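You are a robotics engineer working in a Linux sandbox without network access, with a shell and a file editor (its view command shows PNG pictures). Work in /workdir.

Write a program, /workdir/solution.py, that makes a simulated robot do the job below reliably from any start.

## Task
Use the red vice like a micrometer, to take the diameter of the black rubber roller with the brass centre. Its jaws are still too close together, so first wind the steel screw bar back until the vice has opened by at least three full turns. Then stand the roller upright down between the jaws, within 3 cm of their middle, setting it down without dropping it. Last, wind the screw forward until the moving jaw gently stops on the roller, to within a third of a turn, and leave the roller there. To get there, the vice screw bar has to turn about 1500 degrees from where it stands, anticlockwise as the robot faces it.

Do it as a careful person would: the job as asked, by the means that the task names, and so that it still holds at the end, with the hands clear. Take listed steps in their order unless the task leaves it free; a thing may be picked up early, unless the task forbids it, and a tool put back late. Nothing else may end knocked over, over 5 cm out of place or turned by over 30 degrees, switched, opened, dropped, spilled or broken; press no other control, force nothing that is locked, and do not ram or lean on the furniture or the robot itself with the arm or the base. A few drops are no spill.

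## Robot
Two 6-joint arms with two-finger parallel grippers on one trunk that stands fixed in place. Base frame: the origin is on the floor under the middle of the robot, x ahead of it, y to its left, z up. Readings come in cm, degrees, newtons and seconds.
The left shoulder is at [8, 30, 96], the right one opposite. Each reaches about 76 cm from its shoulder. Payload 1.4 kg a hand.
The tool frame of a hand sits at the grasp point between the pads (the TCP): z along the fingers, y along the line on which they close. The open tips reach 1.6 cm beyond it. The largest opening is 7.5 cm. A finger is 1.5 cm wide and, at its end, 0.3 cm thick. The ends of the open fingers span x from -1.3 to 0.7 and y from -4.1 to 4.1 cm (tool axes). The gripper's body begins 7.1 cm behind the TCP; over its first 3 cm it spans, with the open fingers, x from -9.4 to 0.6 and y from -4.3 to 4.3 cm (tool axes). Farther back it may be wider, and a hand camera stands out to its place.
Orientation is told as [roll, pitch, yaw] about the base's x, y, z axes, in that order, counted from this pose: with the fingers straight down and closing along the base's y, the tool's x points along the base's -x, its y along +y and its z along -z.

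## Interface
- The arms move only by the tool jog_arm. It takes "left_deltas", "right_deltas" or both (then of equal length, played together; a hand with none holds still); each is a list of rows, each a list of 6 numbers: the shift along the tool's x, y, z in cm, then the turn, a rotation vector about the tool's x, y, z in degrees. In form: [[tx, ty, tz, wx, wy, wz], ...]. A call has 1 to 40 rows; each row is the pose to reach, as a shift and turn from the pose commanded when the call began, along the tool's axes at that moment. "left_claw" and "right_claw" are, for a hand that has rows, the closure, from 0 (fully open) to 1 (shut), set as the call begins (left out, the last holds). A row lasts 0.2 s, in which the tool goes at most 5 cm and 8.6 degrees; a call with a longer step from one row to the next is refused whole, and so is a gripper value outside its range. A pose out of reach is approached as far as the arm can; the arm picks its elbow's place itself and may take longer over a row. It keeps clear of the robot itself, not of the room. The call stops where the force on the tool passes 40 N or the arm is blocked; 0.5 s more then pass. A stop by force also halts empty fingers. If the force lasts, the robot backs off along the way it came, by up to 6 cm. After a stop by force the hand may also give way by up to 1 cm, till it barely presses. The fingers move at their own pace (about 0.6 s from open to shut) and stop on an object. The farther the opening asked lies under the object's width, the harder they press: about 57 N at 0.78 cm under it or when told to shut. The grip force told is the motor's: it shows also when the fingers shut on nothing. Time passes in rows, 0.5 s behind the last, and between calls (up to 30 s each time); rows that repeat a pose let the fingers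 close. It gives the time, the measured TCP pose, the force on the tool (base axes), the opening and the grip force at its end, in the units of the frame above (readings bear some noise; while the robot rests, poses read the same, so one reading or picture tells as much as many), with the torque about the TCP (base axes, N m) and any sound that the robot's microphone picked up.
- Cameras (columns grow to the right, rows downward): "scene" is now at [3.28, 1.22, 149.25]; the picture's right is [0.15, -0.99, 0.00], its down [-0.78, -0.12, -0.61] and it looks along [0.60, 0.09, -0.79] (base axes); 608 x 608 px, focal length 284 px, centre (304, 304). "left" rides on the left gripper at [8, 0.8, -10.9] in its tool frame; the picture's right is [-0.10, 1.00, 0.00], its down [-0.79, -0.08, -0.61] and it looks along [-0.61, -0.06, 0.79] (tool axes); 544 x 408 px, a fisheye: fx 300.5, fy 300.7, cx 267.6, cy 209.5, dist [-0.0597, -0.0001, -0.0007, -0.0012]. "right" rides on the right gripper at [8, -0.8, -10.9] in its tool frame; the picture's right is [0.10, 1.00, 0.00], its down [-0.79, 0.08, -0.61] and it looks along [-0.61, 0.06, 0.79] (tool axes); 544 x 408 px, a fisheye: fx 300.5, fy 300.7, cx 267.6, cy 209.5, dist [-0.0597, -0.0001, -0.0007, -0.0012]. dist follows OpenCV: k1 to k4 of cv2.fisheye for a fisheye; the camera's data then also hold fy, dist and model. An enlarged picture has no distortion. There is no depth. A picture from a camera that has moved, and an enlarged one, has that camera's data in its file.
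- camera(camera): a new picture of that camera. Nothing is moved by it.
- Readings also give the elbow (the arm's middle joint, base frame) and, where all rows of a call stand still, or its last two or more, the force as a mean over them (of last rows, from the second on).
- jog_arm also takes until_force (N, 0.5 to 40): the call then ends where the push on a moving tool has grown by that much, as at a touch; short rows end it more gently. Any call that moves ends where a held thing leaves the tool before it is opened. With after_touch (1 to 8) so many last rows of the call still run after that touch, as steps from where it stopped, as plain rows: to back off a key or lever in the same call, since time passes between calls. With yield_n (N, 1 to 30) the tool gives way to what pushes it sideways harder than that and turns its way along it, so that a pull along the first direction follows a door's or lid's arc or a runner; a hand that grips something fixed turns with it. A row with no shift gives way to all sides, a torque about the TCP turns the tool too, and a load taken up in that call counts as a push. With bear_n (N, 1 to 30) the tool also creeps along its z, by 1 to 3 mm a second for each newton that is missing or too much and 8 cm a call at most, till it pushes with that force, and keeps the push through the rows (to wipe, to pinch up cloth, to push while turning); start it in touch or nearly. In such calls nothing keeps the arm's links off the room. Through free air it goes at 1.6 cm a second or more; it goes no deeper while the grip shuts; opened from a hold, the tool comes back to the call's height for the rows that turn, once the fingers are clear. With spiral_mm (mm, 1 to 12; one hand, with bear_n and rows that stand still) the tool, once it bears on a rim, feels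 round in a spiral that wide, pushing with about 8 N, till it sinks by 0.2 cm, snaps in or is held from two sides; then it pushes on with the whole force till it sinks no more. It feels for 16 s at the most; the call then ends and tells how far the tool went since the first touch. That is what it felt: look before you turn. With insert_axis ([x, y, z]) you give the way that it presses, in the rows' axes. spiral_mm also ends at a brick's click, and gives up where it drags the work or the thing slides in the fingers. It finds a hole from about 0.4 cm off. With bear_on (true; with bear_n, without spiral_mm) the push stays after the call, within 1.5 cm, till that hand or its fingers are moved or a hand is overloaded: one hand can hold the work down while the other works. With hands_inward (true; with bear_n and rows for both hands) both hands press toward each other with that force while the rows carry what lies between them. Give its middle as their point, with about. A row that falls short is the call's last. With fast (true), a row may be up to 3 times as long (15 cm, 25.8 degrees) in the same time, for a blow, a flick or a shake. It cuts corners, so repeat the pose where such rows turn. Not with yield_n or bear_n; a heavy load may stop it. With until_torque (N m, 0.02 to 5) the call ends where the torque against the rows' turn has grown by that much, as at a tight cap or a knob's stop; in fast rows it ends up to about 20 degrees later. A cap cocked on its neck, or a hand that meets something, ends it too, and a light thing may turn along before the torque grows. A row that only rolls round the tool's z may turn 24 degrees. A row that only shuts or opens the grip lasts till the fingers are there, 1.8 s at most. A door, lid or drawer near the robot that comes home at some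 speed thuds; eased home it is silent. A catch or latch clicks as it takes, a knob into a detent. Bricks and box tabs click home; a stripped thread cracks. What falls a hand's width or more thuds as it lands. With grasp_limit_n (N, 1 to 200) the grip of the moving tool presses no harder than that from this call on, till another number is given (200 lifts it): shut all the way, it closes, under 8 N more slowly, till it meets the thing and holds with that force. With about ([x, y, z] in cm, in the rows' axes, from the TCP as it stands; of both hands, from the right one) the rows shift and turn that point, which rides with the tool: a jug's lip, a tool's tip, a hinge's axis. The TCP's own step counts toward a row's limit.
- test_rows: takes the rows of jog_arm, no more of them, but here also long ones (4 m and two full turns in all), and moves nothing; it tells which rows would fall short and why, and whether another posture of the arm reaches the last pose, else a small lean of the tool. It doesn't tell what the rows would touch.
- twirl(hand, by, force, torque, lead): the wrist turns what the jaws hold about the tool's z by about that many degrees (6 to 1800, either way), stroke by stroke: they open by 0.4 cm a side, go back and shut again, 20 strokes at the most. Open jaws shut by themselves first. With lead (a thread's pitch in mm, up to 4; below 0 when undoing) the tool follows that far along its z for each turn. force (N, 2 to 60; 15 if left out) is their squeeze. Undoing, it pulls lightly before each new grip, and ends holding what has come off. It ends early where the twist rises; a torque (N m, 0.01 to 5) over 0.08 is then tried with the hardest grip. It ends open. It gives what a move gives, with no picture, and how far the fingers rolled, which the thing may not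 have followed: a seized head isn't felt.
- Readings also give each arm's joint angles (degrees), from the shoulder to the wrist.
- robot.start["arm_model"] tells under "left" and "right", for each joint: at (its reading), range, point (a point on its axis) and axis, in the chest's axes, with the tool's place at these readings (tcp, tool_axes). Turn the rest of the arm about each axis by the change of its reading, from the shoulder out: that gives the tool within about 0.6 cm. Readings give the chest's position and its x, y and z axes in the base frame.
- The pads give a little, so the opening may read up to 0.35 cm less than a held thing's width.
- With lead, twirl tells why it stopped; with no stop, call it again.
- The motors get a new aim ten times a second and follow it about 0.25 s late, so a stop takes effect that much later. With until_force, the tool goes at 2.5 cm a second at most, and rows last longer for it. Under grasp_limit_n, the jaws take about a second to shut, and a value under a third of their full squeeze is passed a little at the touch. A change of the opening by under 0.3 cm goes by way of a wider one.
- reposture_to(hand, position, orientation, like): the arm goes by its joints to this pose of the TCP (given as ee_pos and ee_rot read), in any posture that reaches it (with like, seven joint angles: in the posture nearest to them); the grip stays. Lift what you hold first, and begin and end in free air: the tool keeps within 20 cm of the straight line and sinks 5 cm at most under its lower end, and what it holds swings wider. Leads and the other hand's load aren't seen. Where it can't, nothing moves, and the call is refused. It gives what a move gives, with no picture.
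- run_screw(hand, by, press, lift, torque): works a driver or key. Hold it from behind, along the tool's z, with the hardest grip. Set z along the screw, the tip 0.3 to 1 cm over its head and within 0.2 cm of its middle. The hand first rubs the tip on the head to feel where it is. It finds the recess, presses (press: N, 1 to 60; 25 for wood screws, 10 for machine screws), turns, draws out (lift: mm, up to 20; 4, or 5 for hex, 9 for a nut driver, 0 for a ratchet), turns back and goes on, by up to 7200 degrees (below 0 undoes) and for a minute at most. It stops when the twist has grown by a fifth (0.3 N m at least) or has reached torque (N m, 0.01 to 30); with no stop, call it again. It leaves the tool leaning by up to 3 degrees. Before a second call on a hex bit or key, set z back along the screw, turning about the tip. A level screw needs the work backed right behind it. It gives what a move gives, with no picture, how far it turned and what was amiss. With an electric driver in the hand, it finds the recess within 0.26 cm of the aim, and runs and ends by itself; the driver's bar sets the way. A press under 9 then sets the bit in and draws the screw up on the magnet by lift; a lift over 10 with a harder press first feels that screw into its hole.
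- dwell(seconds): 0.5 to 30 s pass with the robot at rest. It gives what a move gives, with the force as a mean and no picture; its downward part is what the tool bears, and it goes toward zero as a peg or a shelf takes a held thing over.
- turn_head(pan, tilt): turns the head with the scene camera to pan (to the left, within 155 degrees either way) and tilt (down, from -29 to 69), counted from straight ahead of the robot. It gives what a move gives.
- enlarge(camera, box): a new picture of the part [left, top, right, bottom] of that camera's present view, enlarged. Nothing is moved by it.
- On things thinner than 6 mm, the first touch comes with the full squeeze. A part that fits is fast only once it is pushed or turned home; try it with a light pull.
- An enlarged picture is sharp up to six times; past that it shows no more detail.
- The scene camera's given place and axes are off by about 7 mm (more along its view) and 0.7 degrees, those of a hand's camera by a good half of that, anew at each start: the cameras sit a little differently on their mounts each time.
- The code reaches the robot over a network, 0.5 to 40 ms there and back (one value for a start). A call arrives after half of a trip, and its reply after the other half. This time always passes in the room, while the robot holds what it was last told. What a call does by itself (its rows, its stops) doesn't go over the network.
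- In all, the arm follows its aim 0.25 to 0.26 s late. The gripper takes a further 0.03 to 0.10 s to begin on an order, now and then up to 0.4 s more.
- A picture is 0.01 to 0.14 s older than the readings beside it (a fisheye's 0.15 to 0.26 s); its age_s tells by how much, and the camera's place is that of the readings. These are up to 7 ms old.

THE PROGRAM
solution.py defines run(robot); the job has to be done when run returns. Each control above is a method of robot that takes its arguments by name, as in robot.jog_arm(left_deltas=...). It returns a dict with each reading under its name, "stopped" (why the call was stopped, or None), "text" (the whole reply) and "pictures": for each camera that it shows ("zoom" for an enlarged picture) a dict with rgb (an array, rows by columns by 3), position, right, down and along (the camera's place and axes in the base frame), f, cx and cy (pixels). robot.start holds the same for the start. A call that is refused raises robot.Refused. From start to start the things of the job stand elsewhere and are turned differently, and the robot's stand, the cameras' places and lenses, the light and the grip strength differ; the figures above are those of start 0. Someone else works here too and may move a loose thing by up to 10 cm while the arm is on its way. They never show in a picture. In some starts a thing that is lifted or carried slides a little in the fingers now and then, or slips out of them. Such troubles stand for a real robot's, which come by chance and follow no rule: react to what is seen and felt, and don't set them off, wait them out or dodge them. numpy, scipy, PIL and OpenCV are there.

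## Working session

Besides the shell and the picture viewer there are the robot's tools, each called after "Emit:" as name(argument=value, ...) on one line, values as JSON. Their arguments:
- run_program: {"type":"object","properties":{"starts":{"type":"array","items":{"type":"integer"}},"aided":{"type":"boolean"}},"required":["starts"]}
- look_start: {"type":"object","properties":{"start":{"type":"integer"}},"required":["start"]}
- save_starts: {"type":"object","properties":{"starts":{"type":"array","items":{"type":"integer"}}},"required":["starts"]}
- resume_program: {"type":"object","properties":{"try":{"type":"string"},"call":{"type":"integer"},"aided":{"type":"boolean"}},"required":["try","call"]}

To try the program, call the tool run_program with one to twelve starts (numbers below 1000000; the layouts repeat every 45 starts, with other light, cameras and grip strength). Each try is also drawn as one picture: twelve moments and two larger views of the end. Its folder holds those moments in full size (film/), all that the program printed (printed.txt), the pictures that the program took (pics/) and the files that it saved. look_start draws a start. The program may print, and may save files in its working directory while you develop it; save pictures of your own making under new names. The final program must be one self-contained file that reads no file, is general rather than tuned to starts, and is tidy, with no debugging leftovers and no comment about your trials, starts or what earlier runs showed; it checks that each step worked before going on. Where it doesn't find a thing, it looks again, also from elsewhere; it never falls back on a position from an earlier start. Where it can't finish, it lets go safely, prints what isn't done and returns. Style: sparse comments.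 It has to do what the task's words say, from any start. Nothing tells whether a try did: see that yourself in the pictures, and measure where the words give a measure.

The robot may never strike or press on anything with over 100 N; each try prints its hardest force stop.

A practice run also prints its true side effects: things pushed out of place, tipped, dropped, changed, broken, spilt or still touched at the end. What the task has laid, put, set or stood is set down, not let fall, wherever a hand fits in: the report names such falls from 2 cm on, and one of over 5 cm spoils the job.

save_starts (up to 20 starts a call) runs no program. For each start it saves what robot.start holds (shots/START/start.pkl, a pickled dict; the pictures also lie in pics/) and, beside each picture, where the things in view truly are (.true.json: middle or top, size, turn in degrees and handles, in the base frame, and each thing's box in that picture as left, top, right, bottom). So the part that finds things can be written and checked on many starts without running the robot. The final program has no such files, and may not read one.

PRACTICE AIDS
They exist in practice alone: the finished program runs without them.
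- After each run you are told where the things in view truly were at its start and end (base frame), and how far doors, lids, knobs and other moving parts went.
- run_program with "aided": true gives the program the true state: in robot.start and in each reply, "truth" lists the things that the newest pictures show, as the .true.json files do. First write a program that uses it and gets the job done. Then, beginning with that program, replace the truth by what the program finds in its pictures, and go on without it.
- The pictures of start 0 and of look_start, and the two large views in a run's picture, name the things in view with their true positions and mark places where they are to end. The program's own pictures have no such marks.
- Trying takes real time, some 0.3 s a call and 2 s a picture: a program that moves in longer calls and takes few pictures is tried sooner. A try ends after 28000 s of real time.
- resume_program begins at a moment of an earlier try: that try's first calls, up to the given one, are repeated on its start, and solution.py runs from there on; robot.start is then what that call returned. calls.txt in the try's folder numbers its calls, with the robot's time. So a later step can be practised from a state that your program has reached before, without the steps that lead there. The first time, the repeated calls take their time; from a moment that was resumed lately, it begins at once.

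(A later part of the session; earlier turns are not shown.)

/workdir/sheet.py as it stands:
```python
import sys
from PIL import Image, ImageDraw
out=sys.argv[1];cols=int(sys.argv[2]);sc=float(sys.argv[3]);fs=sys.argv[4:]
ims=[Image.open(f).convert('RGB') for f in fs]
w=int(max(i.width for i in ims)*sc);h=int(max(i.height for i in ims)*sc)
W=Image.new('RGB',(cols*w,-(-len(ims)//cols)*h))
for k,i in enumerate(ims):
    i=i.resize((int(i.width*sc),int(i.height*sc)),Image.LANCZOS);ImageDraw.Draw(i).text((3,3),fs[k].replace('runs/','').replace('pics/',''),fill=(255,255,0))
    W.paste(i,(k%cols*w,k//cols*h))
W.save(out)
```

Emit:
run_program(starts=[1350,1353,1377,1378,1382,1383,1387,1391,1361,1381,1365,1379])

```text
start 1350: the program ran to its end; ended at 570 s after 435 calls; force stops 0; side effects: none; picture: runs/038_start1350/film.png
truly, at the start (base frame, cm): vice screw bar middle [52.1, 11.1, 89.6], turned to 2880.0 degrees (shut 0.0, open 200.0); bumper roller middle [72.8, 35.1, 88.9], turned 150.0 degrees; vice jaw middle [57.4, 16.4, 92.0], slid to 4.8 (shut 0.0, open 8.0); drive shaft middle [48.1, 62.1, 86.2], turned -44.0 degrees; drive shaft middle [53.7, 68.0, 86.2], turned -41.0 degrees; demagnetiser hold button middle [64.6, 64.6, 89.3], slid to -0.0 (shut 0.0, open 0.4)
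truly, at the end (base frame, cm): vice screw bar middle [51.9, 10.9, 89.6], turned to 3014.8 degrees (shut 0.0, open 200.0); bumper roller middle [58.9, 17.9, 95.1], turned -179.0 degrees; vice jaw middle [57.2, 16.2, 92.0], slid to 5.02 (shut 0.0, open 8.0); drive shaft middle [48.1, 62.1, 86.2], turned -44.0 degrees; belt pulley middle [8.6, 84.8, 86.3], turned -48.0 degrees; drive shaft middle [53.7, 68.0, 86.2], turned -41.0 degrees
truly, parts that move: vice screw bar turns from 0 (shut) to 200 (open) degrees: 2880 at the start, 2880 to 4324.7 on the way, 3014.8 at the end; vice jaw slides from 0 (shut) to 80 (open) mm: 48 at the start, 48 to 72.1 on the way, 50.2 at the end; demagnetiser hold button slides from 0 (shut) to 4 (open) mm: -0 at the start, -0 to -0 on the way, -0 at the end; runout gauge zero button slides from 0 (shut) to 4 (open) mm: -0 at the start, -0 to -0 on the way, -0 at the end; air press left button slides from 0 (shut) to 4 (open) mm: -0 at the start, -0 to -0 on the way, -0 at the end; pressed-in bush slides from 0 (shut) to 10 (open) mm: 0 at the start, 0 to 0 on the way, 0 at the end
The vice reads 5.2 cm on the roller.

start 1353: the program ran to its end; ended at 541 s after 428 calls; force stops 0; side effects: none; picture: runs/038_start1353/film.png
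truly, at the start (base frame, cm): vice screw bar middle [48.6, 0.5, 89.6], turned to 2880.0 degrees (shut 0.0, open 200.0); bumper roller middle [72.7, 29.0, 88.9], turned 60.0 degrees; vice jaw middle [53.9, 5.8, 92.0], slid to 4.8 (shut 0.0, open 8.0); drive shaft middle [41.2, 48.1, 86.2], turned -44.0 degrees; drive shaft middle [46.8, 54.0, 86.2], turned -41.0 degrees; demagnetiser hold button middle [61.1, 54.0, 89.3], slid to -0.0 (shut 0.0, open 0.4); runout gauge zero button middle [33.0, 73.6, 95.0], slid to -0.0 (shut 0.0, open 0.4)
truly, at the end (base frame, cm): vice screw bar middle [48.4, 0.3, 89.6], turned to 3015.1 degrees (shut 0.0, open 200.0); bumper roller middle [55.2, 7.3, 95.1], turned 92.0 degrees; vice jaw middle [53.7, 5.6, 92.0], slid to 5.03 (shut 0.0, open 8.0); drive shaft middle [41.2, 48.1, 86.2], turned -44.0 degrees; drive shaft middle [46.8, 54.0, 86.2], turned -41.0 degrees; demagnetiser hold button middle [61.1, 54.0, 89.3], slid to -0.0 (shut 0.0, open 0.4)
truly, parts that move: vice screw bar turns from 0 (shut) to 200 (open) degrees: 2880 at the start, 2880 to 4323 on the way, 3015.1 at the end; vice jaw slides from 0 (shut) to 80 (open) mm: 48 at the start, 48 to 72.1 on the way, 50.3 at the end; demagnetiser hold button slides from 0 (shut) to 4 (open) mm: -0 at the start, -0 to -0 on the way, -0 at the end; runout gauge zero button slides from 0 (shut) to 4 (open) mm: -0 at the start, -0 to -0 on the way, -0 at the end; runout gauge power switch turns from 0 (shut) to 90 (open) degrees: 90 at the start, 90 to 90 on the way, 90 at the end; air press left button slides from 0 (shut) to 4 (open) mm: -0 at the start, -0 to -0 on the way, -0 at the end; pressed-in bush slides from 0 (shut) to 10 (open) mm: 0 at the start,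 0 to 0 on the way, 0 at the end
The vice reads 5.2 cm on the roller.

start 1377: the program ran to its end; ended at 580 s after 430 calls; force stops 0; side effects: none; picture: runs/038_start1377/film.png
truly, at the start (base frame, cm): vice screw bar middle [52.1, 4.0, 89.6], turned to 2880.0 degrees (shut 0.0, open 200.0); bumper roller middle [73.1, 34.2, 88.9], turned 131.0 degrees; vice jaw middle [57.4, 9.3, 92.0], slid to 4.8 (shut 0.0, open 8.0); drive shaft middle [42.7, 49.6, 86.2], turned -44.0 degrees; drive shaft middle [48.4, 55.6, 86.2], turned -41.0 degrees; demagnetiser hold button middle [64.6, 57.6, 89.3], slid to -0.0 (shut 0.0, open 0.4)
truly, at the end (base frame, cm): vice screw bar middle [51.9, 3.9, 89.6], turned to 3016.1 degrees (shut 0.0, open 200.0); bumper roller middle [58.8, 10.8, 95.1], turned 161.0 degrees; vice jaw middle [57.2, 9.1, 92.0], slid to 5.03 (shut 0.0, open 8.0); drive shaft middle [42.7, 49.6, 86.2], turned -44.0 degrees; runout gauge zero button middle [36.6, 77.1, 95.0], slid to -0.0 (shut 0.0, open 0.4); drive shaft middle [48.4, 55.6, 86.2], turned -41.0 degrees
truly, parts that move: vice screw bar turns from 0 (shut) to 200 (open) degrees: 2880 at the start, 2880 to 4327.7 on the way, 3016.1 at the end; vice jaw slides from 0 (shut) to 80 (open) mm: 48 at the start, 48 to 72.1 on the way, 50.3 at the end; demagnetiser hold button slides from 0 (shut) to 4 (open) mm: -0 at the start, -0 to -0 on the way, -0 at the end; runout gauge zero button slides from 0 (shut) to 4 (open) mm: -0 at the start, -0 to -0 on the way, -0 at the end; runout gauge power switch turns from 0 (shut) to 90 (open) degrees: 90 at the start, 90 to 90 on the way, 90 at the end; air press left button slides from 0 (shut) to 4 (open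) mm: -0 at the start, -0 to -0 on the way, -0 at the end; pressed-in bush slides from 0 (shut) to 10 (open) mm: 0 at the start, 0 to 0 on the way, 0 at the end
The vice reads 5.2 cm on the roller.

start 1378: the program ran to its end; ended at 550 s after 445 calls; force stops 0; side effects: none; picture: runs/038_start1378/film.png
truly, at the start (base frame, cm): vice screw bar middle [55.6, -6.6, 89.6], turned to 2880.0 degrees (shut 0.0, open 200.0); bumper roller middle [73.3, 19.0, 88.9], turned 64.0 degrees; vice jaw middle [60.9, -1.3, 92.0], slid to 4.8 (shut 0.0, open 8.0); drive shaft middle [52.0, 44.8, 86.2], turned -44.0 degrees; drive shaft middle [57.6, 50.7, 86.2], turned -41.0 degrees; demagnetiser hold button middle [68.2, 47.0, 89.3], slid to -0.0 (shut 0.0, open 0.4)
truly, at the end (base frame, cm): vice screw bar middle [55.5, -6.7, 89.6], turned to 3014.6 degrees (shut 0.0, open 200.0); bumper roller middle [62.3, 0.2, 95.1], turned 79.0 degrees; vice jaw middle [60.8, -1.5, 92.0], slid to 5.02 (shut 0.0, open 8.0); belt pulley middle [12.2, 67.1, 86.3], turned -48.0 degrees; runout gauge zero button middle [40.1, 66.5, 95.0], slid to -0.0 (shut 0.0, open 0.4); drive shaft middle [52.0, 44.8, 86.2], turned -44.0 degrees; drive shaft middle [57.6, 50.7, 86.2], turned -41.0 degrees
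truly, parts that move: vice screw bar turns from 0 (shut) to 200 (open) degrees: 2880 at the start, 2880 to 4326.4 on the way, 3014.6 at the end; vice jaw slides from 0 (shut) to 80 (open) mm: 48 at the start, 48 to 72.1 on the way, 50.2 at the end; demagnetiser hold button slides from 0 (shut) to 4 (open) mm: -0 at the start, -0 to -0 on the way, -0 at the end; runout gauge power switch turns from 0 (shut) to 90 (open) degrees: 90 at the start, 90 to 90 on the way, 90 at the end; runout gauge zero button slides from 0 (shut) to 4 (open) mm: -0 at the start, -0 to -0 on the way, -0 at the end; air press left button slides from 0 (shut) to 4 (open) mm: -0 at the start, -0 to -0 on the way, -0 at the end; pressed-in bush slides from 0 (shut) to 10 (open) mm: 0 at the start, 0 to 0 on the way, 0 at the end
The vice reads 5.2 cm on the roller.

start 1382: the program ran to its end; ended at 566 s after 443 calls; force stops 0; side effects: none; picture: runs/038_start1382/film.png
truly, at the start (base frame, cm): vice screw bar middle [48.6, 7.6, 89.6], turned to 2880.0 degrees (shut 0.0, open 200.0); bumper roller middle [65.6, 35.2, 88.9], turned -155.0 degrees; vice jaw middle [53.9, 12.8, 92.0], slid to 4.8 (shut 0.0, open 8.0); drive shaft middle [42.2, 56.2, 86.2], turned -44.0 degrees; drive shaft middle [47.8, 62.1, 86.2], turned -41.0 degrees; demagnetiser hold button middle [61.1, 61.1, 89.3], slid to -0.0 (shut 0.0, open 0.4)
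truly, at the end (base frame, cm): vice screw bar middle [48.4, 7.4, 89.6], turned to 3015.0 degrees (shut 0.0, open 200.0); bumper roller middle [55.2, 14.4, 95.1], turned -124.0 degrees; vice jaw middle [53.7, 12.7, 92.0], slid to 5.03 (shut 0.0, open 8.0); drive shaft middle [42.2, 56.2, 86.2], turned -44.0 degrees; drive shaft middle [47.8, 62.1, 86.2], turned -41.0 degrees; belt pulley middle [5.1, 81.2, 86.3], turned -48.0 degrees
truly, parts that move: vice screw bar turns from 0 (shut) to 200 (open) degrees: 2880 at the start, 2880 to 4330.1 on the way, 3015 at the end; vice jaw slides from 0 (shut) to 80 (open) mm: 48 at the start, 48 to 72.2 on the way, 50.3 at the end; demagnetiser hold button slides from 0 (shut) to 4 (open) mm: -0 at the start, -0 to -0 on the way, -0 at the end; runout gauge zero button slides from 0 (shut) to 4 (open) mm: -0 at the start, -0 to -0 on the way, -0 at the end; runout gauge power switch turns from 0 (shut) to 90 (open) degrees: 90 at the start, 90 to 90 on the way, 90 at the end; air press left button slides from 0 (shut) to 4 (open) mm: -0 at the start, -0 to -0 on the way, -0 at the end; pressed-in bush slides from 0 (shut) to 10 (open) mm: 0 at the start, 0 to 0 on the way, 0 at the end
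The vice reads 5.2 cm on the roller.

start 1383: the program ran to its end; ended at 552 s after 438 calls; force stops 0; side effects: none; picture: runs/038_start1383/film.png
truly, at the start (base frame, cm): vice screw bar middle [48.6, 0.5, 89.6], turned to 2880.0 degrees (shut 0.0, open 200.0); bumper roller middle [75.2, 31.7, 88.9], turned -130.0 degrees; vice jaw middle [53.9, 5.8, 92.0], slid to 4.8 (shut 0.0, open 8.0); drive shaft middle [42.1, 49.0, 86.2], turned -44.0 degrees; drive shaft middle [47.7, 54.9, 86.2], turned -41.0 degrees; demagnetiser hold button middle [61.1, 54.0, 89.3], slid to -0.0 (shut 0.0, open 0.4); runout gauge zero button middle [33.0, 73.6, 95.0], slid to -0.0 (shut 0.0, open 0.4)
truly, at the end (base frame, cm): vice screw bar middle [48.4, 0.3, 89.6], turned to 3015.4 degrees (shut 0.0, open 200.0); bumper roller middle [55.2, 7.4, 95.1], turned -98.0 degrees; vice jaw middle [53.7, 5.6, 92.0], slid to 5.03 (shut 0.0, open 8.0); drive shaft middle [42.1, 49.0, 86.2], turned -44.0 degrees; runout gauge zero button middle [33.0, 73.6, 95.0], slid to -0.0 (shut 0.0, open 0.4); drive shaft middle [47.7, 54.9, 86.2], turned -41.0 degrees
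truly, parts that move: vice screw bar turns from 0 (shut) to 200 (open) degrees: 2880 at the start, 2880 to 4320.6 on the way, 3015.4 at the end; vice jaw slides from 0 (shut) to 80 (open) mm: 48 at the start, 48 to 72 on the way, 50.3 at the end; demagnetiser hold button slides from 0 (shut) to 4 (open) mm: -0 at the start, -0 to -0 on the way, -0 at the end; runout gauge zero button slides from 0 (shut) to 4 (open) mm: -0 at the start, -0 to -0 on the way, -0 at the end; runout gauge power switch turns from 0 (shut) to 90 (open) degrees: 90 at the start, 90 to 90 on the way, 90 at the end; air press left button slides from 0 (shut) to 4 (open) mm: -0 at the start, -0 to -0 on the way, -0 at the end; pressed-in bush slides from 0 (shut) to 10 (open) mm: 0 at the start, 0 to 0 on the way, 0 at the end
The vice reads 5.2 cm on the roller.

start 1387: the program ran to its end; ended at 666 s after 502 calls; force stops 0; side effects: none; picture: runs/038_start1387/film.png
truly, at the start (base frame, cm): vice screw bar middle [55.6, 7.6, 89.6], turned to 2880.0 degrees (shut 0.0, open 200.0); bumper roller middle [71.6, 33.0, 88.9], turned -67.0 degrees; vice jaw middle [60.9, 12.8, 92.0], slid to 4.8 (shut 0.0, open 8.0); drive shaft middle [47.0, 47.9, 86.2], turned -44.0 degrees; drive shaft middle [52.6, 53.7, 86.2], turned -41.0 degrees; demagnetiser hold button middle [68.2, 61.1, 89.3], slid to -0.0 (shut 0.0, open 0.4)
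truly, at the end (base frame, cm): vice screw bar middle [55.5, 7.4, 89.6], turned to 3012.7 degrees (shut 0.0, open 200.0); bumper roller middle [62.4, 14.4, 95.1], turned -45.0 degrees; vice jaw middle [60.8, 12.7, 92.0], slid to 5.02 (shut 0.0, open 8.0); drive shaft middle [47.0, 47.9, 86.2], turned -44.0 degrees; drive shaft middle [52.6, 53.7, 86.2], turned -41.0 degrees; runout gauge zero button middle [40.1, 80.7, 95.0], slid to -0.0 (shut 0.0, open 0.4)
truly, parts that move: vice screw bar turns from 0 (shut) to 200 (open) degrees: 2880 at the start, 2880 to 4329.2 on the way, 3012.7 at the end; vice jaw slides from 0 (shut) to 80 (open) mm: 48 at the start, 48 to 72.2 on the way, 50.2 at the end; demagnetiser hold button slides from 0 (shut) to 4 (open) mm: -0 at the start, -0 to -0 on the way, -0 at the end; runout gauge zero button slides from 0 (shut) to 4 (open) mm: -0 at the start, -0 to -0 on the way, -0 at the end; runout gauge power switch turns from 0 (shut) to 90 (open) degrees: 90 at the start, 90 to 90 on the way, 90 at the end; air press left button slides from 0 (shut) to 4 (open) mm: -0 at the start, -0 to -0 on the way, -0 at the end; pressed-in bush slides from 0 (shut) to 10 (open) mm: 0 at the start, 0 to 0 on the way, 0 at the end
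The vice reads 5.2 cm on the roller.

start 1391: the program ran to its end; ended at 553 s after 437 calls; force stops 0; side effects: none; picture: runs/038_start1391/film.png
truly, at the start (base frame, cm): vice screw bar middle [48.6, 0.5, 89.6], turned to 2880.0 degrees (shut 0.0, open 200.0); bumper roller middle [70.4, 27.4, 88.9], turned 56.0 degrees; vice jaw middle [53.9, 5.8, 92.0], slid to 4.8 (shut 0.0, open 8.0); drive shaft middle [45.4, 52.3, 86.2], turned -44.0 degrees; drive shaft middle [51.0, 58.2, 86.2], turned -41.0 degrees; demagnetiser hold button middle [61.1, 54.0, 89.3], slid to -0.0 (shut 0.0, open 0.4); runout gauge zero button middle [33.0, 73.6, 95.0], slid to -0.0 (shut 0.0, open 0.4)
truly, at the end (base frame, cm): vice screw bar middle [48.4, 0.3, 89.6], turned to 3015.8 degrees (shut 0.0, open 200.0); bumper roller middle [55.2, 7.4, 95.1], turned 96.0 degrees; vice jaw middle [53.7, 5.6, 92.0], slid to 5.03 (shut 0.0, open 8.0); drive shaft middle [45.4, 52.3, 86.2], turned -44.0 degrees; drive shaft middle [51.0, 58.2, 86.2], turned -41.0 degrees; demagnetiser hold button middle [61.1, 54.0, 89.3], slid to -0.0 (shut 0.0, open 0.4)
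truly, parts that move: vice screw bar turns from 0 (shut) to 200 (open) degrees: 2880 at the start, 2880 to 4328.8 on the way, 3015.8 at the end; vice jaw slides from 0 (shut) to 80 (open) mm: 48 at the start, 48 to 72.1 on the way, 50.3 at the end; demagnetiser hold button slides from 0 (shut) to 4 (open) mm: -0 at the start, -0 to -0 on the way, -0 at the end; runout gauge zero button slides from 0 (shut) to 4 (open) mm: -0 at the start, -0 to -0 on the way, -0 at the end; runout gauge power switch turns from 0 (shut) to 90 (open) degrees: 90 at the start, 90 to 90 on the way, 90 at the end; air press left button slides from 0 (shut) to 4 (open) mm: -0 at the start, -0 to -0 on the way, -0 at the end
The vice reads 5.2 cm on the roller.

start 1361: the program ran to its end; ended at 560 s after 436 calls; force stops 0; side effects: none; picture: runs/038_start1361/film.png
truly, at the start (base frame, cm): vice screw bar middle [45.0, 11.1, 89.6], turned to 2880.0 degrees (shut 0.0, open 200.0); bumper roller middle [66.4, 38.3, 88.9], turned -49.0 degrees; vice jaw middle [50.3, 16.4, 92.0], slid to 4.8 (shut 0.0, open 8.0); drive shaft middle [41.2, 62.3, 86.2], turned -44.0 degrees; drive shaft middle [46.8, 68.2, 86.2], turned -41.0 degrees; demagnetiser hold button middle [57.6, 64.6, 89.3], slid to -0.0 (shut 0.0, open 0.4)
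truly, at the end (base frame, cm): vice screw bar middle [44.9, 10.9, 89.6], turned to 3015.7 degrees (shut 0.0, open 200.0); bumper roller middle [51.5, 18.1, 95.1], turned -25.0 degrees; vice jaw middle [50.2, 16.2, 92.0], slid to 5.03 (shut 0.0, open 8.0); drive shaft middle [41.2, 62.3, 86.2], turned -44.0 degrees; drive shaft middle [46.8, 68.2, 86.2], turned -41.0 degrees; demagnetiser hold button middle [57.6, 64.6, 89.3], slid to -0.0 (shut 0.0, open 0.4)
truly, parts that move: vice screw bar turns from 0 (shut) to 200 (open) degrees: 2880 at the start, 2880 to 4322.2 on the way, 3015.7 at the end; vice jaw slides from 0 (shut) to 80 (open) mm: 48 at the start, 48 to 72 on the way, 50.3 at the end; demagnetiser hold button slides from 0 (shut) to 4 (open) mm: -0 at the start, -0 to -0 on the way, -0 at the end; runout gauge zero button slides from 0 (shut) to 4 (open) mm: -0 at the start, -0 to -0 on the way, -0 at the end; air press left button slides from 0 (shut) to 4 (open) mm: -0 at the start, -0 to -0 on the way, -0 at the end; pressed-in bush slides from 0 (shut) to 10 (open) mm: 0 at the start, 0 to 0 on the way, 0 at the end
The vice reads 5.2 cm on the roller.

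start 1381: the program ran to its end; ended at 605 s after 472 calls; force stops 0; side effects: none; picture: runs/038_start1381/film.png
truly, at the start (base frame, cm): vice screw bar middle [45.0, 11.1, 89.6], turned to 2880.0 degrees (shut 0.0, open 200.0); bumper roller middle [64.0, 37.5, 88.9], turned -145.0 degrees; vice jaw middle [50.3, 16.4, 92.0], slid to 4.8 (shut 0.0, open 8.0); drive shaft middle [41.8, 62.9, 86.2], turned -44.0 degrees; demagnetiser hold button middle [57.6, 64.6, 89.3], slid to -0.0 (shut 0.0, open 0.4); drive shaft middle [47.4, 68.7, 86.2], turned -41.0 degrees
truly, at the end (base frame, cm): vice screw bar middle [44.9, 10.9, 89.6], turned to 3013.8 degrees (shut 0.0, open 200.0); bumper roller middle [51.6, 18.0, 95.1], turned -124.0 degrees; vice jaw middle [50.2, 16.2, 92.0], slid to 5.02 (shut 0.0, open 8.0); drive shaft middle [41.8, 62.9, 86.2], turned -44.0 degrees; drive shaft middle [47.4, 68.7, 86.2], turned -41.0 degrees; demagnetiser hold button middle [57.6, 64.6, 89.3], slid to -0.0 (shut 0.0, open 0.4)
truly, parts that move: vice screw bar turns from 0 (shut) to 200 (open) degrees: 2880 at the start, 2880 to 4331.9 on the way, 3013.8 at the end; vice jaw slides from 0 (shut) to 80 (open) mm: 48 at the start, 48 to 72.2 on the way, 50.2 at the end; demagnetiser hold button slides from 0 (shut) to 4 (open) mm: -0 at the start, -0 to -0 on the way, -0 at the end; runout gauge zero button slides from 0 (shut) to 4 (open) mm: -0 at the start, -0 to -0 on the way, -0 at the end; air press left button slides from 0 (shut) to 4 (open) mm: -0 at the start, -0 to -0 on the way, -0 at the end; pressed-in bush slides from 0 (shut) to 10 (open) mm: 0 at the start, 0 to 0 on the way, 0 at the end
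The vice reads 5.2 cm on the roller.

start 1365: the program ran to its end; ended at 547 s after 429 calls; force stops 0; side effects: none; picture: runs/038_start1365/film.png
truly, at the start (base frame, cm): vice screw bar middle [50.0, 0.9, 89.6], turned to 2880.0 degrees (shut 0.0, open 200.0); bumper roller middle [76.7, -21.5, 88.9], turned 31.0 degrees; vice jaw middle [55.3, -4.4, 92.0], slid to 4.8 (shut 0.0, open 8.0); bushed bracket middle [31.3, -45.0, 86.7], turned -131.0 degrees; pressed-in bush middle [31.1, -45.3, 87.7], slid to 0.0 (shut 0.0, open 1.0); air press left button middle [48.2, -48.2, 88.6], slid to -0.0 (shut 0.0, open 0.4); bushed bracket middle [20.0, -56.3, 86.7], turned -129.0 degrees; pressed-in bush middle [19.8, -56.6, 87.7], slid to 0.0 (shut 0.0, open 1.0); air press pressure dial middle [26.9, -67.9, 89.1], turned to 0.0 degrees (shut 0.0, open 120.0)
truly, at the end (base frame, cm): vice screw bar middle [49.8, 1.1, 89.6], turned to 3013.5 degrees (shut 0.0, open 200.0); bumper roller middle [56.8, -5.8, 95.1], turned -20.0 degrees; vice jaw middle [55.1, -4.2, 92.0], slid to 5.02 (shut 0.0, open 8.0); pressed-in bush middle [19.8, -56.6, 87.7], slid to 0.0 (shut 0.0, open 1.0); pressed-in bush middle [31.1, -45.3, 87.7], slid to 0.0 (shut 0.0, open 1.0); bushed bracket middle [20.0, -56.3, 86.7], turned -129.0 degrees; bushed bracket middle [31.3, -45.0, 86.7], turned -131.0 degrees; air press pressure dial middle [26.9, -67.9, 89.1], turned to 0.0 degrees (shut 0.0, open 120.0); pressed-in bearing middle [9.2, -68.6, 87.6], slid to 0.0 (shut 0.0, open 0.8); idler pulley middle [9.2, -68.6, 86.3], turned -135.0 degrees; air press left button middle [48.2, -48.2, 88.6], slid to -0.0 (shut 0.0, open 0.4); air press right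 button middle [19.9, -76.5, 88.6], slid to -0.0 (shut 0.0, open 0.4); air press ram middle [43.1, -71.4, 106.9], slid to -0.0 (shut 0.0, open 8.7)
truly, parts that move: vice screw bar turns from 0 (shut) to 200 (open) degrees: 2880 at the start, 2880 to 4327.2 on the way, 3013.5 at the end; vice jaw slides from 0 (shut) to 80 (open) mm: 48 at the start, 48 to 72.1 on the way, 50.2 at the end; pressed-in bush slides from 0 (shut) to 10 (open) mm: 0 at the start, 0 to 0 on the way, 0 at the end; air press left button slides from 0 (shut) to 4 (open) mm: -0 at the start, -0 to -0 on the way, -0 at the end; air press pressure dial turns from 0 (shut) to 120 (open) degrees: 0 at the start, 0 to 0 on the way, 0 at the end; air press ram slides from 0 (shut) to 87 (open) mm: -0 at the start, -0 to -0 on the way, -0 at the end; pressed-in bearing slides from 0 (shut) to 8 (open) mm: 0 at the start, 0 to 0 on the way, 0 at the end; air press right button slides from 0 (shut) to 4 (open) mm: -0 at the start, -0 to -0 on the way, -0 at the end
The vice reads 5.2 cm on the roller.

start 1379: the program ran to its end; ended at 575 s after 444 calls; force stops 0; side effects: none; picture: runs/038_start1379/film.png
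truly, at the start (base frame, cm): vice screw bar middle [48.6, 0.5, 89.6], turned to 2880.0 degrees (shut 0.0, open 200.0); bumper roller middle [62.9, 24.5, 88.9], turned 119.0 degrees; vice jaw middle [53.9, 5.8, 92.0], slid to 4.8 (shut 0.0, open 8.0); drive shaft middle [35.5, 45.3, 86.2], turned -44.0 degrees; drive shaft middle [41.1, 51.1, 86.2], turned -41.0 degrees; demagnetiser hold button middle [61.1, 54.0, 89.3], slid to -0.0 (shut 0.0, open 0.4)
truly, at the end (base frame, cm): vice screw bar middle [48.4, 0.3, 89.6], turned to 3023.5 degrees (shut 0.0, open 200.0); bumper roller middle [55.2, 7.3, 95.1], turned 124.0 degrees; vice jaw middle [53.7, 5.6, 92.0], slid to 5.04 (shut 0.0, open 8.0); drive shaft middle [35.5, 45.3, 86.2], turned -44.0 degrees; drive shaft middle [41.1, 51.1, 86.2], turned -41.0 degrees; demagnetiser hold button middle [61.1, 54.0, 89.3], slid to -0.0 (shut 0.0, open 0.4)
truly, parts that move: vice screw bar turns from 0 (shut) to 200 (open) degrees: 2880 at the start, 2880 to 4330.1 on the way, 3023.5 at the end; vice jaw slides from 0 (shut) to 80 (open) mm: 48 at the start, 48 to 72.2 on the way, 50.4 at the end; demagnetiser hold button slides from 0 (shut) to 4 (open) mm: -0 at the start, -0 to -0 on the way, -0 at the end; runout gauge zero button slides from 0 (shut) to 4 (open) mm: -0 at the start, -0 to -0 on the way, -0 at the end; runout gauge power switch turns from 0 (shut) to 90 (open) degrees: 90 at the start, 90 to 90 on the way, 90 at the end; air press left button slides from 0 (shut) to 4 (open) mm: -0 at the start, -0 to -0 on the way, -0 at the end; pressed-in bush slides from 0 (shut) to 10 (open) mm: 0 at the start, 0 to 0 on the way, 0 at the end
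The vice reads 5.2 cm on the roller.
```

```bash
cd /workdir && cmp solution.py runs/038_start1379/solution.py && cmp solution.py runs/037_start1266/solution.py && echo "tested build"; grep -nE 'open\(|log\(|dump\(|truth|Spy|pickle|json|import ' solution.py; grep -n '#' solution.py | grep -v '# ----' | cut -c1-140; for d in runs/037_* runs/038_*; do echo -n "${d:9} "; ls $d/pics | grep png | sed 's/.png//;s/^[0-9]*_//' | tail -n +4 | cut -c1 | tr -d '\n' | sed 's/s//g'; echo; done; fs=""; for d in runs/037_* runs/038_*; do fs="$fs $(ls $d/pics/*_zoom.png | tail -2 | head -1)"; done; python sheet.py v/a.png 6 0.42 $fs
```

```text
tested build
6:import itertools
7:from collections import namedtuple
9:import cv2
10:import numpy as np
11:from scipy.ndimage import map_coordinates, minimum_filter
12:from scipy.spatial.transform import Rotation
161:# Back to front, then the slide.
547:EASY_ELBOW = 44  # A straighter arm is unsteady, and its force reading is unsound.
548:JOINT_STIFFNESS = np.array([8000, 8000, 8000, 1000, 1000, 1000])  # N cm per radian
759:            # Where a move has fallen short, the robot's own aim shows only in free air.
896:# Dip of the fingers, how far below the roller's top they hold it, and how far short of its axis.
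1162:        # The stop can only be felt once the rubber is squeezed, so that squeeze is eased off again.
1314:            # The roller's place is checked anew before the jaw is wound on again.
start1266 zrrrrrrrrrrrzzrrrrzrrrrrrrzllllllllllllllzrrrrzzz
start1277 zlllllllllllllllllllzzrrrrrrrrzlllllllllllzrrrrzz
start1278 zrrrrrrrrrrrzzrrrrrrrzlllllllllllzrrrrzz
start1284 zrrrrrrrrrrrzzrrrrrrrzrrrrrrrrrrrzrrrzz
start1290 zrrrrrrrrrrrzzrrrrrrrzlllllllllllzllllzz
start1294 zllllllllllllzzrrrrrrrzrrrrrrrrrrrzrrrzz
start1300 zrrrrrrrrrrrzzrrzrrrrrrrzrrrrrrrrrrrzrrrzz
start1311 zrrrrrrrrrrrzzrrrrzrrrrrrrzlllllllllllzrrrrzzz
start1322 zrrrrrrrrrrrzzrrrrzrrrrrrrzlllllllllllzrrrrzz
start1329 zlllllllllllllllzzrrrrrrrzlllllllllllzrrrrzz
start1335 zrrrrrrrrrrrzzrrrrrrrzlllllllllllzrrrrzz
start1339 zrrrrrrrrrrrzzrrrrrrrzrrrrrrrrrrrzrrrzz
start1350 zrrrrrrrrrrrzzlllllllzrrrrrrrrrrzrrrrzz
start1353 zrrrrrrrrrrrzzlllllllzrrrrrrrrrrzrrrrzz
start1361 zrrrrrrrrrrrzzlllllllzrrrrrrrrrrrzrrrrzz
start1365 zlllllllllllzzrrrrrrrzllllllllllzllllzz
start1377 zrrrrrrrrrrrzzlllllllzrrrrrrrrrrzrrrrzz
start1378 zrrrrrrrrrrrzzlllllllzrrrrrrrrrrrzrrrrzz
start1379 zrrrrrrrrrrrzzlllllllzrrrrrrrrrrrzrrrrzz
start1381 zrrrrrrrrrrrzrrrzzlllllllzrrrrrrrrrrrzrrrrrzz
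start1382 zrrrrrrrrrrrzzlllllllzrrrrrrrrrrrzrrrrzz
start1383 zrrrrrrrrrrrzzlllllllzrrrrrrrrrrrzrrrrzz
start1387 zrrrrrrrrrrrzzllzllllzlllllllzrrrrrrrrrrzrrrrzz
start1391 zrrrrrrrrrrrzzlllllllzrrrrrrrrrrrzrrrrzz
```

View /workdir/v/a.png

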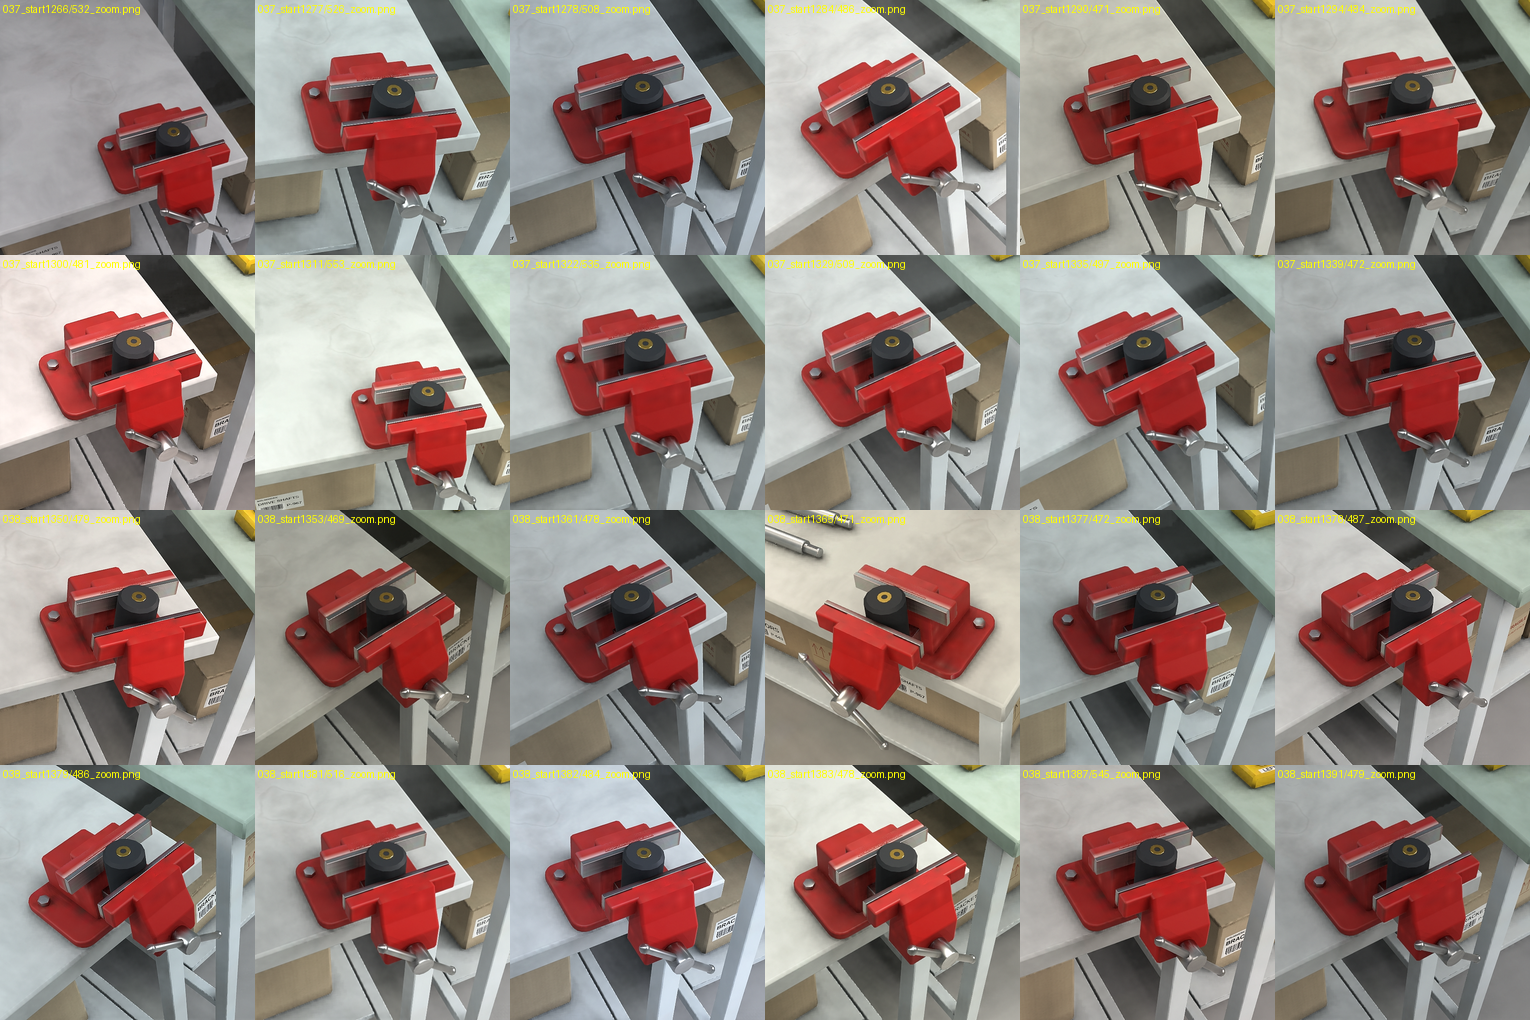

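```bash
cd /workdir && cmp solution.py final_d.py && echo identical && wc -l solution.py && python3 -m py_compile solution.py && echo compiles && grep -nE "open\(|pickle|np\.load|imread|imwrite|\.save\(|truth" solution.py; ls -d tries/* 2>/dev/null | tail -5; ls
```

```text
identical
1316 solution.py
compiles
__pycache__
dd.py
dump.txt
dv.py
dv2.py
ed.py
final_a.py
final_b.py
final_c.py
final_d.py
kin.py
layouts.json
lib0.py
log.txt
m1.py
m2.py
m3.py
m4.py
m5.py
misses.py
mk.sh
mkfinal.py
pics
runs
sheet.py
shots
sol_018.py
solution.py
src
src_bak14
src_bak20
start0
startroom.py
summ.py
t1.py
t10.py
t11.py
t12.py
t13.py
t14.py
t15.py
t16.py
t17.py
t18.py
t19.py
t2.py
t20.py
t21.py
t22.py
t23.py
t24.py
t25.py
t26.py
t3.py
t30.py
t31.py
t32.py
t33.py
t34.py
t35.py
t4.py
t5.py
t6.py
t7.py
t8.py
t9.py
tab.py
v
vfit.py
```

```bash
cd /workdir && sed -n 1,70p solution.py && echo ... && tail -n 190 solution.py
```

```text
"""Gauge the rubber roller in the red vice: wind open, stand the roller in, wind gently shut.

Lengths are in cm, angles in degrees. The vice's frame has its origin on the screw's axis in the
face of the fixed jaw, x along the screw away from the bar, and z up.
"""
import itertools
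from collections import namedtuple

import cv2
import numpy as np
from scipy.ndimage import map_coordinates, minimum_filter
from scipy.spatial.transform import Rotation

X, Y, Z = np.eye(3)
FINGERS_DOWN = np.diag([-1.0, 1.0, -1.0])

PITCH = 0.6
SHUT_GAP = 0.2
BENCH = -4.6
SLIDE_TOP = 1.6
JAW_TOP = 7.6
BAR_OUT = 7.35
BAR_REACH = 8.2
ROLLER_RADIUS = 2.6
ROLLER_HEIGHT = 7.8
FULL_OPENING = 7.5
CARRY_HEIGHT = 16.5
FORBIDDEN = 1e4


class Trouble(Exception):
    """A step that cannot be finished."""


# ---------------------------------------------------------------- geometry

def turned(R, vectors):
    return np.einsum("...ij,...j->...i", R, vectors)


class Pose(namedtuple("Pose", "p R")):
    """A place and its axes, or an array of them."""

    def place(self, points):
        return turned(self.R, points) + self.p

    def local(self, points):
        return (np.asarray(points, float) - self.p) @ self.R

    def shifted(self, by):
        return Pose(self.p + by, self.R)

    def carry(self, inner):
        return Pose(self.place(inner.p), self.R @ inner.R)

    def inverse(self):
        return Pose(-self.p @ self.R, self.R.T)


def rotation(vector):
    return Rotation.from_rotvec(np.array(vector, float), degrees=True).as_matrix()


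def turn_vector(matrix):
    return Rotation.from_matrix(matrix).as_rotvec(degrees=True)


def attitude(yaw, dip, roll=0.0):
    """Tool axes for fingers that point along yaw, dip below the level."""
    about = np.multiply.outer
...
        arm.go(arm.outer(loose.shifted(-X * STAND_OFF)))
        return stopped

    def wind(self, goal):
        """Wind the screw to this angle, half a turn at a time; True if it stops before."""
        sense = 1 if goal > self.screw else -1
        crank = plan_crank(self.arms, sense, (self.gap, gap_at(goal)))
        ready, stopped = crank.entry(crank.first, self.gap, STAND_OFF + 2), False
        crank.arm.travel(ready)
        self.sight_from(crank.arm, ready, 2.0, 0.5)
        crank.arm.grip(0, grasp_limit_n=20)
        for _ in range(int(abs(goal - self.screw) / 150) + 4):
            start, way = self.line_up(crank), sense * (goal - self.screw)
            if stopped or way < 6:
                break
            stopped = self.stroke(crank, start, min(way, 180 - sense * (start - crank.first)))
        self.clear_hands()
        self.read_screw()
        return stopped

    def open_vice(self):
        """The bar is left level, where it is least in the way of the hand that brings the roller."""
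        goal = 180 * round((self.first_screw + AIMED_OPENING) / 180)
        for _ in range(2):
            if abs(goal - self.screw) > 12:
                self.wind(goal + 3 * np.sign(goal - self.screw))
        if self.screw - self.first_screw < LEAST_OPENING + 30 or abs(wrap(self.screw, 180)) > 20:
            raise Trouble("the screw does not turn far enough")

    def close_vice(self):
        if not self.wind(screw_at(DIAMETER - 0.4)):
            raise Trouble("the jaw met nothing")
        stop = self.screw
        if self.gap > DIAMETER + 0.1:
            raise Trouble("the screw stopped with the jaw short of the roller")
        # The stop can only be felt once the rubber is squeezed, so that squeeze is eased off again.
        touch = min(screw_at(DIAMETER) + 15, stop + 106)
        if touch - self.screw > 8:
            self.wind(touch)
        if self.screw - stop > 118:
            raise Trouble("the jaw has come away from the roller")
        if not self.seated(self.find_roller()):
            raise Trouble("the roller is no longer between the jaws")

    # ---- the roller

    def seated(self, foot):
        return foot[2] > SLIDE_TOP - 1 and -self.gap < foot[0] < 0 and abs(foot[1]) < 2.2

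    def watch(self, arm, foot, spread):
        """The roller's foot as the hand's camera sees it, near where it is expected."""
        view, vice = arm.picture(), arm.vice_as_read()
        pose, fit = fit_roller(view, vice.carry(Pose(foot, np.eye(3))), [spread] * 3 + [2, 2], spread, vice, self.gap)
        roller = vice.inverse().carry(pose)
        if fit.share < 0.4 or fit.count < 15:
            raise Trouble("the roller is not where it stood")
        return roller.place(Z * ROLLER_HEIGHT) - Z * ROLLER_HEIGHT

    def check_grip(self, arm):
        if abs(arm.opening - DIAMETER) > 0.7:
            raise Trouble("the roller is not in the fingers")

    def hover(self, move, foot):
        """Bring the whole hand to just above the roller; gives its foot as seen from there."""
        arm, hold = move.arm, holding_pose(foot, move.pick_yaw, move.hold)
        above = arm.lifted(hold, ROLLER_HEIGHT + 0.8 - room(np.vstack(hand_spheres(FULL_OPENING)), hold, [TABLE]))
        arm.travel(above)
        arm.close_in(above)
        return self.watch(arm, foot, 1.5)

    def pick(self, move, foot):
        """Take hold of the roller; gives its pose in the hand."""
        arm = move.arm

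        def hold(up):
            return arm.lifted(holding_pose(foot, move.pick_yaw, move.hold), up)

        for up, spread in ((3.0, 0.7), (0.0, 0.5)):
            arm.close_in(hold(up))
            foot = self.watch(arm, foot, spread)
        if not arm.close_in(hold(0)):
            raise Trouble("the fingers do not get round the roller")
        held = arm.inner().inverse().carry(Pose(foot, np.eye(3)))
        arm.grip(0, grasp_limit_n=200 if move.firm else 25)
        if not -0.5 < DIAMETER - arm.opening < (0.5 if move.firm else 1.3):
            arm.grip(FULL_OPENING)
            raise Trouble("the fingers did not get hold of the roller")
        return Pose(held.p * [1, 0, 1], held.R)

    def in_hand(self, arm, held):
        """See how the roller now lies in the fingers, and where the hand is; gives the roller's pose in it."""
        view = arm.picture()
        self.check_grip(arm)
        for reach in (0.8, 2.0):
            spread = reach * np.array([0.8, 0.8, 1, 6, 6])
            pose, fit = fit_roller(view, arm.pose.carry(held), spread, reach, arm.vice_as_read(), self.gap)
            new = arm.pose.inverse().carry(pose)
            if fit.share > 0.7 and fit.count > 12:
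                held = new
                break
        view.hide(arm.pose.carry(held).place(ROLLER), 6)
        self.sight(arm, view, 0.7)
        return held

    def set_down(self, move, held):
        """Lower the roller on to its target until that bears it; False if it meets something higher up."""
        arm, planned = move.arm, attitude(move.place_yaw, move.hold[0])

        def carrying(height):
            upright = rotation(np.degrees(np.cross(planned @ held.R[:, 2], Z))) @ planned
            pose = Pose(move.target + Z * height - upright @ held.p, upright)
            return arm.pulled_in(pose, arm.inward(pose) * Y if self.seated(move.target) else None, height - 1)

        over = JAW_TOP + 1.6 - move.target[2]
        arm.rise()
        arm.close_in(arm.raised(arm.inner()))
        for height, back in ((over, 7), (over, 0), (3.0, 0)):
            self.check_grip(arm)
            arm.close_in(carrying(height).shifted(back * arm.inward(carrying(height))))
            held = self.in_hand(arm, held)
            if not back:
                arm.close_in(carrying(height))
        arm.close_in(carrying(1.0))
        aim, heights = arm.aim, []
        for down in np.arange(0.4, 3.7, 0.4):
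            arm.go(aim.shifted(-Z * down))
            self.check_grip(arm)
            heights.append(arm.inner().place(held.p)[2] - move.target[2])
            if len(heights) > 2 and heights[-3] - heights[-1] < 0.2 and heights[-1] < 0.2 + 0.25 * down:
                return True
        return False

    def shift(self, arm, by):
        """Carry the roller a short way, just clear of the bench."""
        start = arm.inner()
        for part, up in ((0.2, 1.2), (1, 1.2), (1, 0.4), (1, -0.4)):
            arm.close_in(start.shifted(part * by + Z * up))

    def move_roller(self, foot, target):
        move = plan_move(self.arms, foot, target, self.gap)
        arm = move.arm
        lookout = arm.pulled_in(holding_pose(target + Z * 6, move.place_yaw, move.hold))
        lookout = lookout.shifted(7 * arm.inward(lookout))
        arm.travel(lookout)
        self.sight_from(arm, lookout, 2.0)
        arm.rise()
        arm.sag = Pose(np.zeros(3), np.eye(3))
        seen = self.hover(move, foot)
        first, move = move, plan_move([arm], foot, target, self.gap, seen - foot, move.pick_yaw)
        if np.hypot(move.pick_yaw - first.pick_yaw, move.hold[0] - first.hold[0]) > 12:
            arm.rise()
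            seen = self.hover(move, foot)
        held = self.pick(move, seen)
        if move.firm:
            back = move._replace(target=foot, place_yaw=move.pick_yaw)
            any(self.set_down(attempt, held) for attempt in (move, move, back))
        else:
            self.shift(arm, plan_shift(move, foot, self.gap, seen - foot))
        arm.grip(RELEASE_OPENING)
        self.clear_hands()

    def seat_roller(self):
        foot = self.find_roller()
        for _ in range(2):
            if not self.seated(foot):
                self.open_vice()
                self.move_roller(foot, np.array([-self.gap / 2, 0, SLIDE_TOP]))
                foot = self.find_roller()
        if not self.seated(foot):
            raise Trouble("the roller does not stand in the middle of the jaws")


def run(robot):
    job = Job(robot)
    steps = [("find the vice", job.find_vice), ("wind the vice open", job.open_vice),
             ("stand the roller between the jaws", job.seat_roller), ("wind the jaw on to the roller", job.close_vice)]
    done, setbacks = 0, []
    while done < len(steps):
        try:
            steps[done][1]()
            done += 1
        except (Trouble, robot.Refused) as trouble:
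            job.clear_hands()
            setbacks.append(str(trouble))
            if len(setbacks) > 8 or setbacks.count(str(trouble)) > 3:
                print(f"Not done: {'; '.join(name for name, _ in steps[done:])} ({trouble}).")
                return
            # The roller's place is checked anew before the jaw is wound on again.
            done = min(done, 2)
    print(f"The vice reads {job.gap:.1f} cm on the roller.")
```

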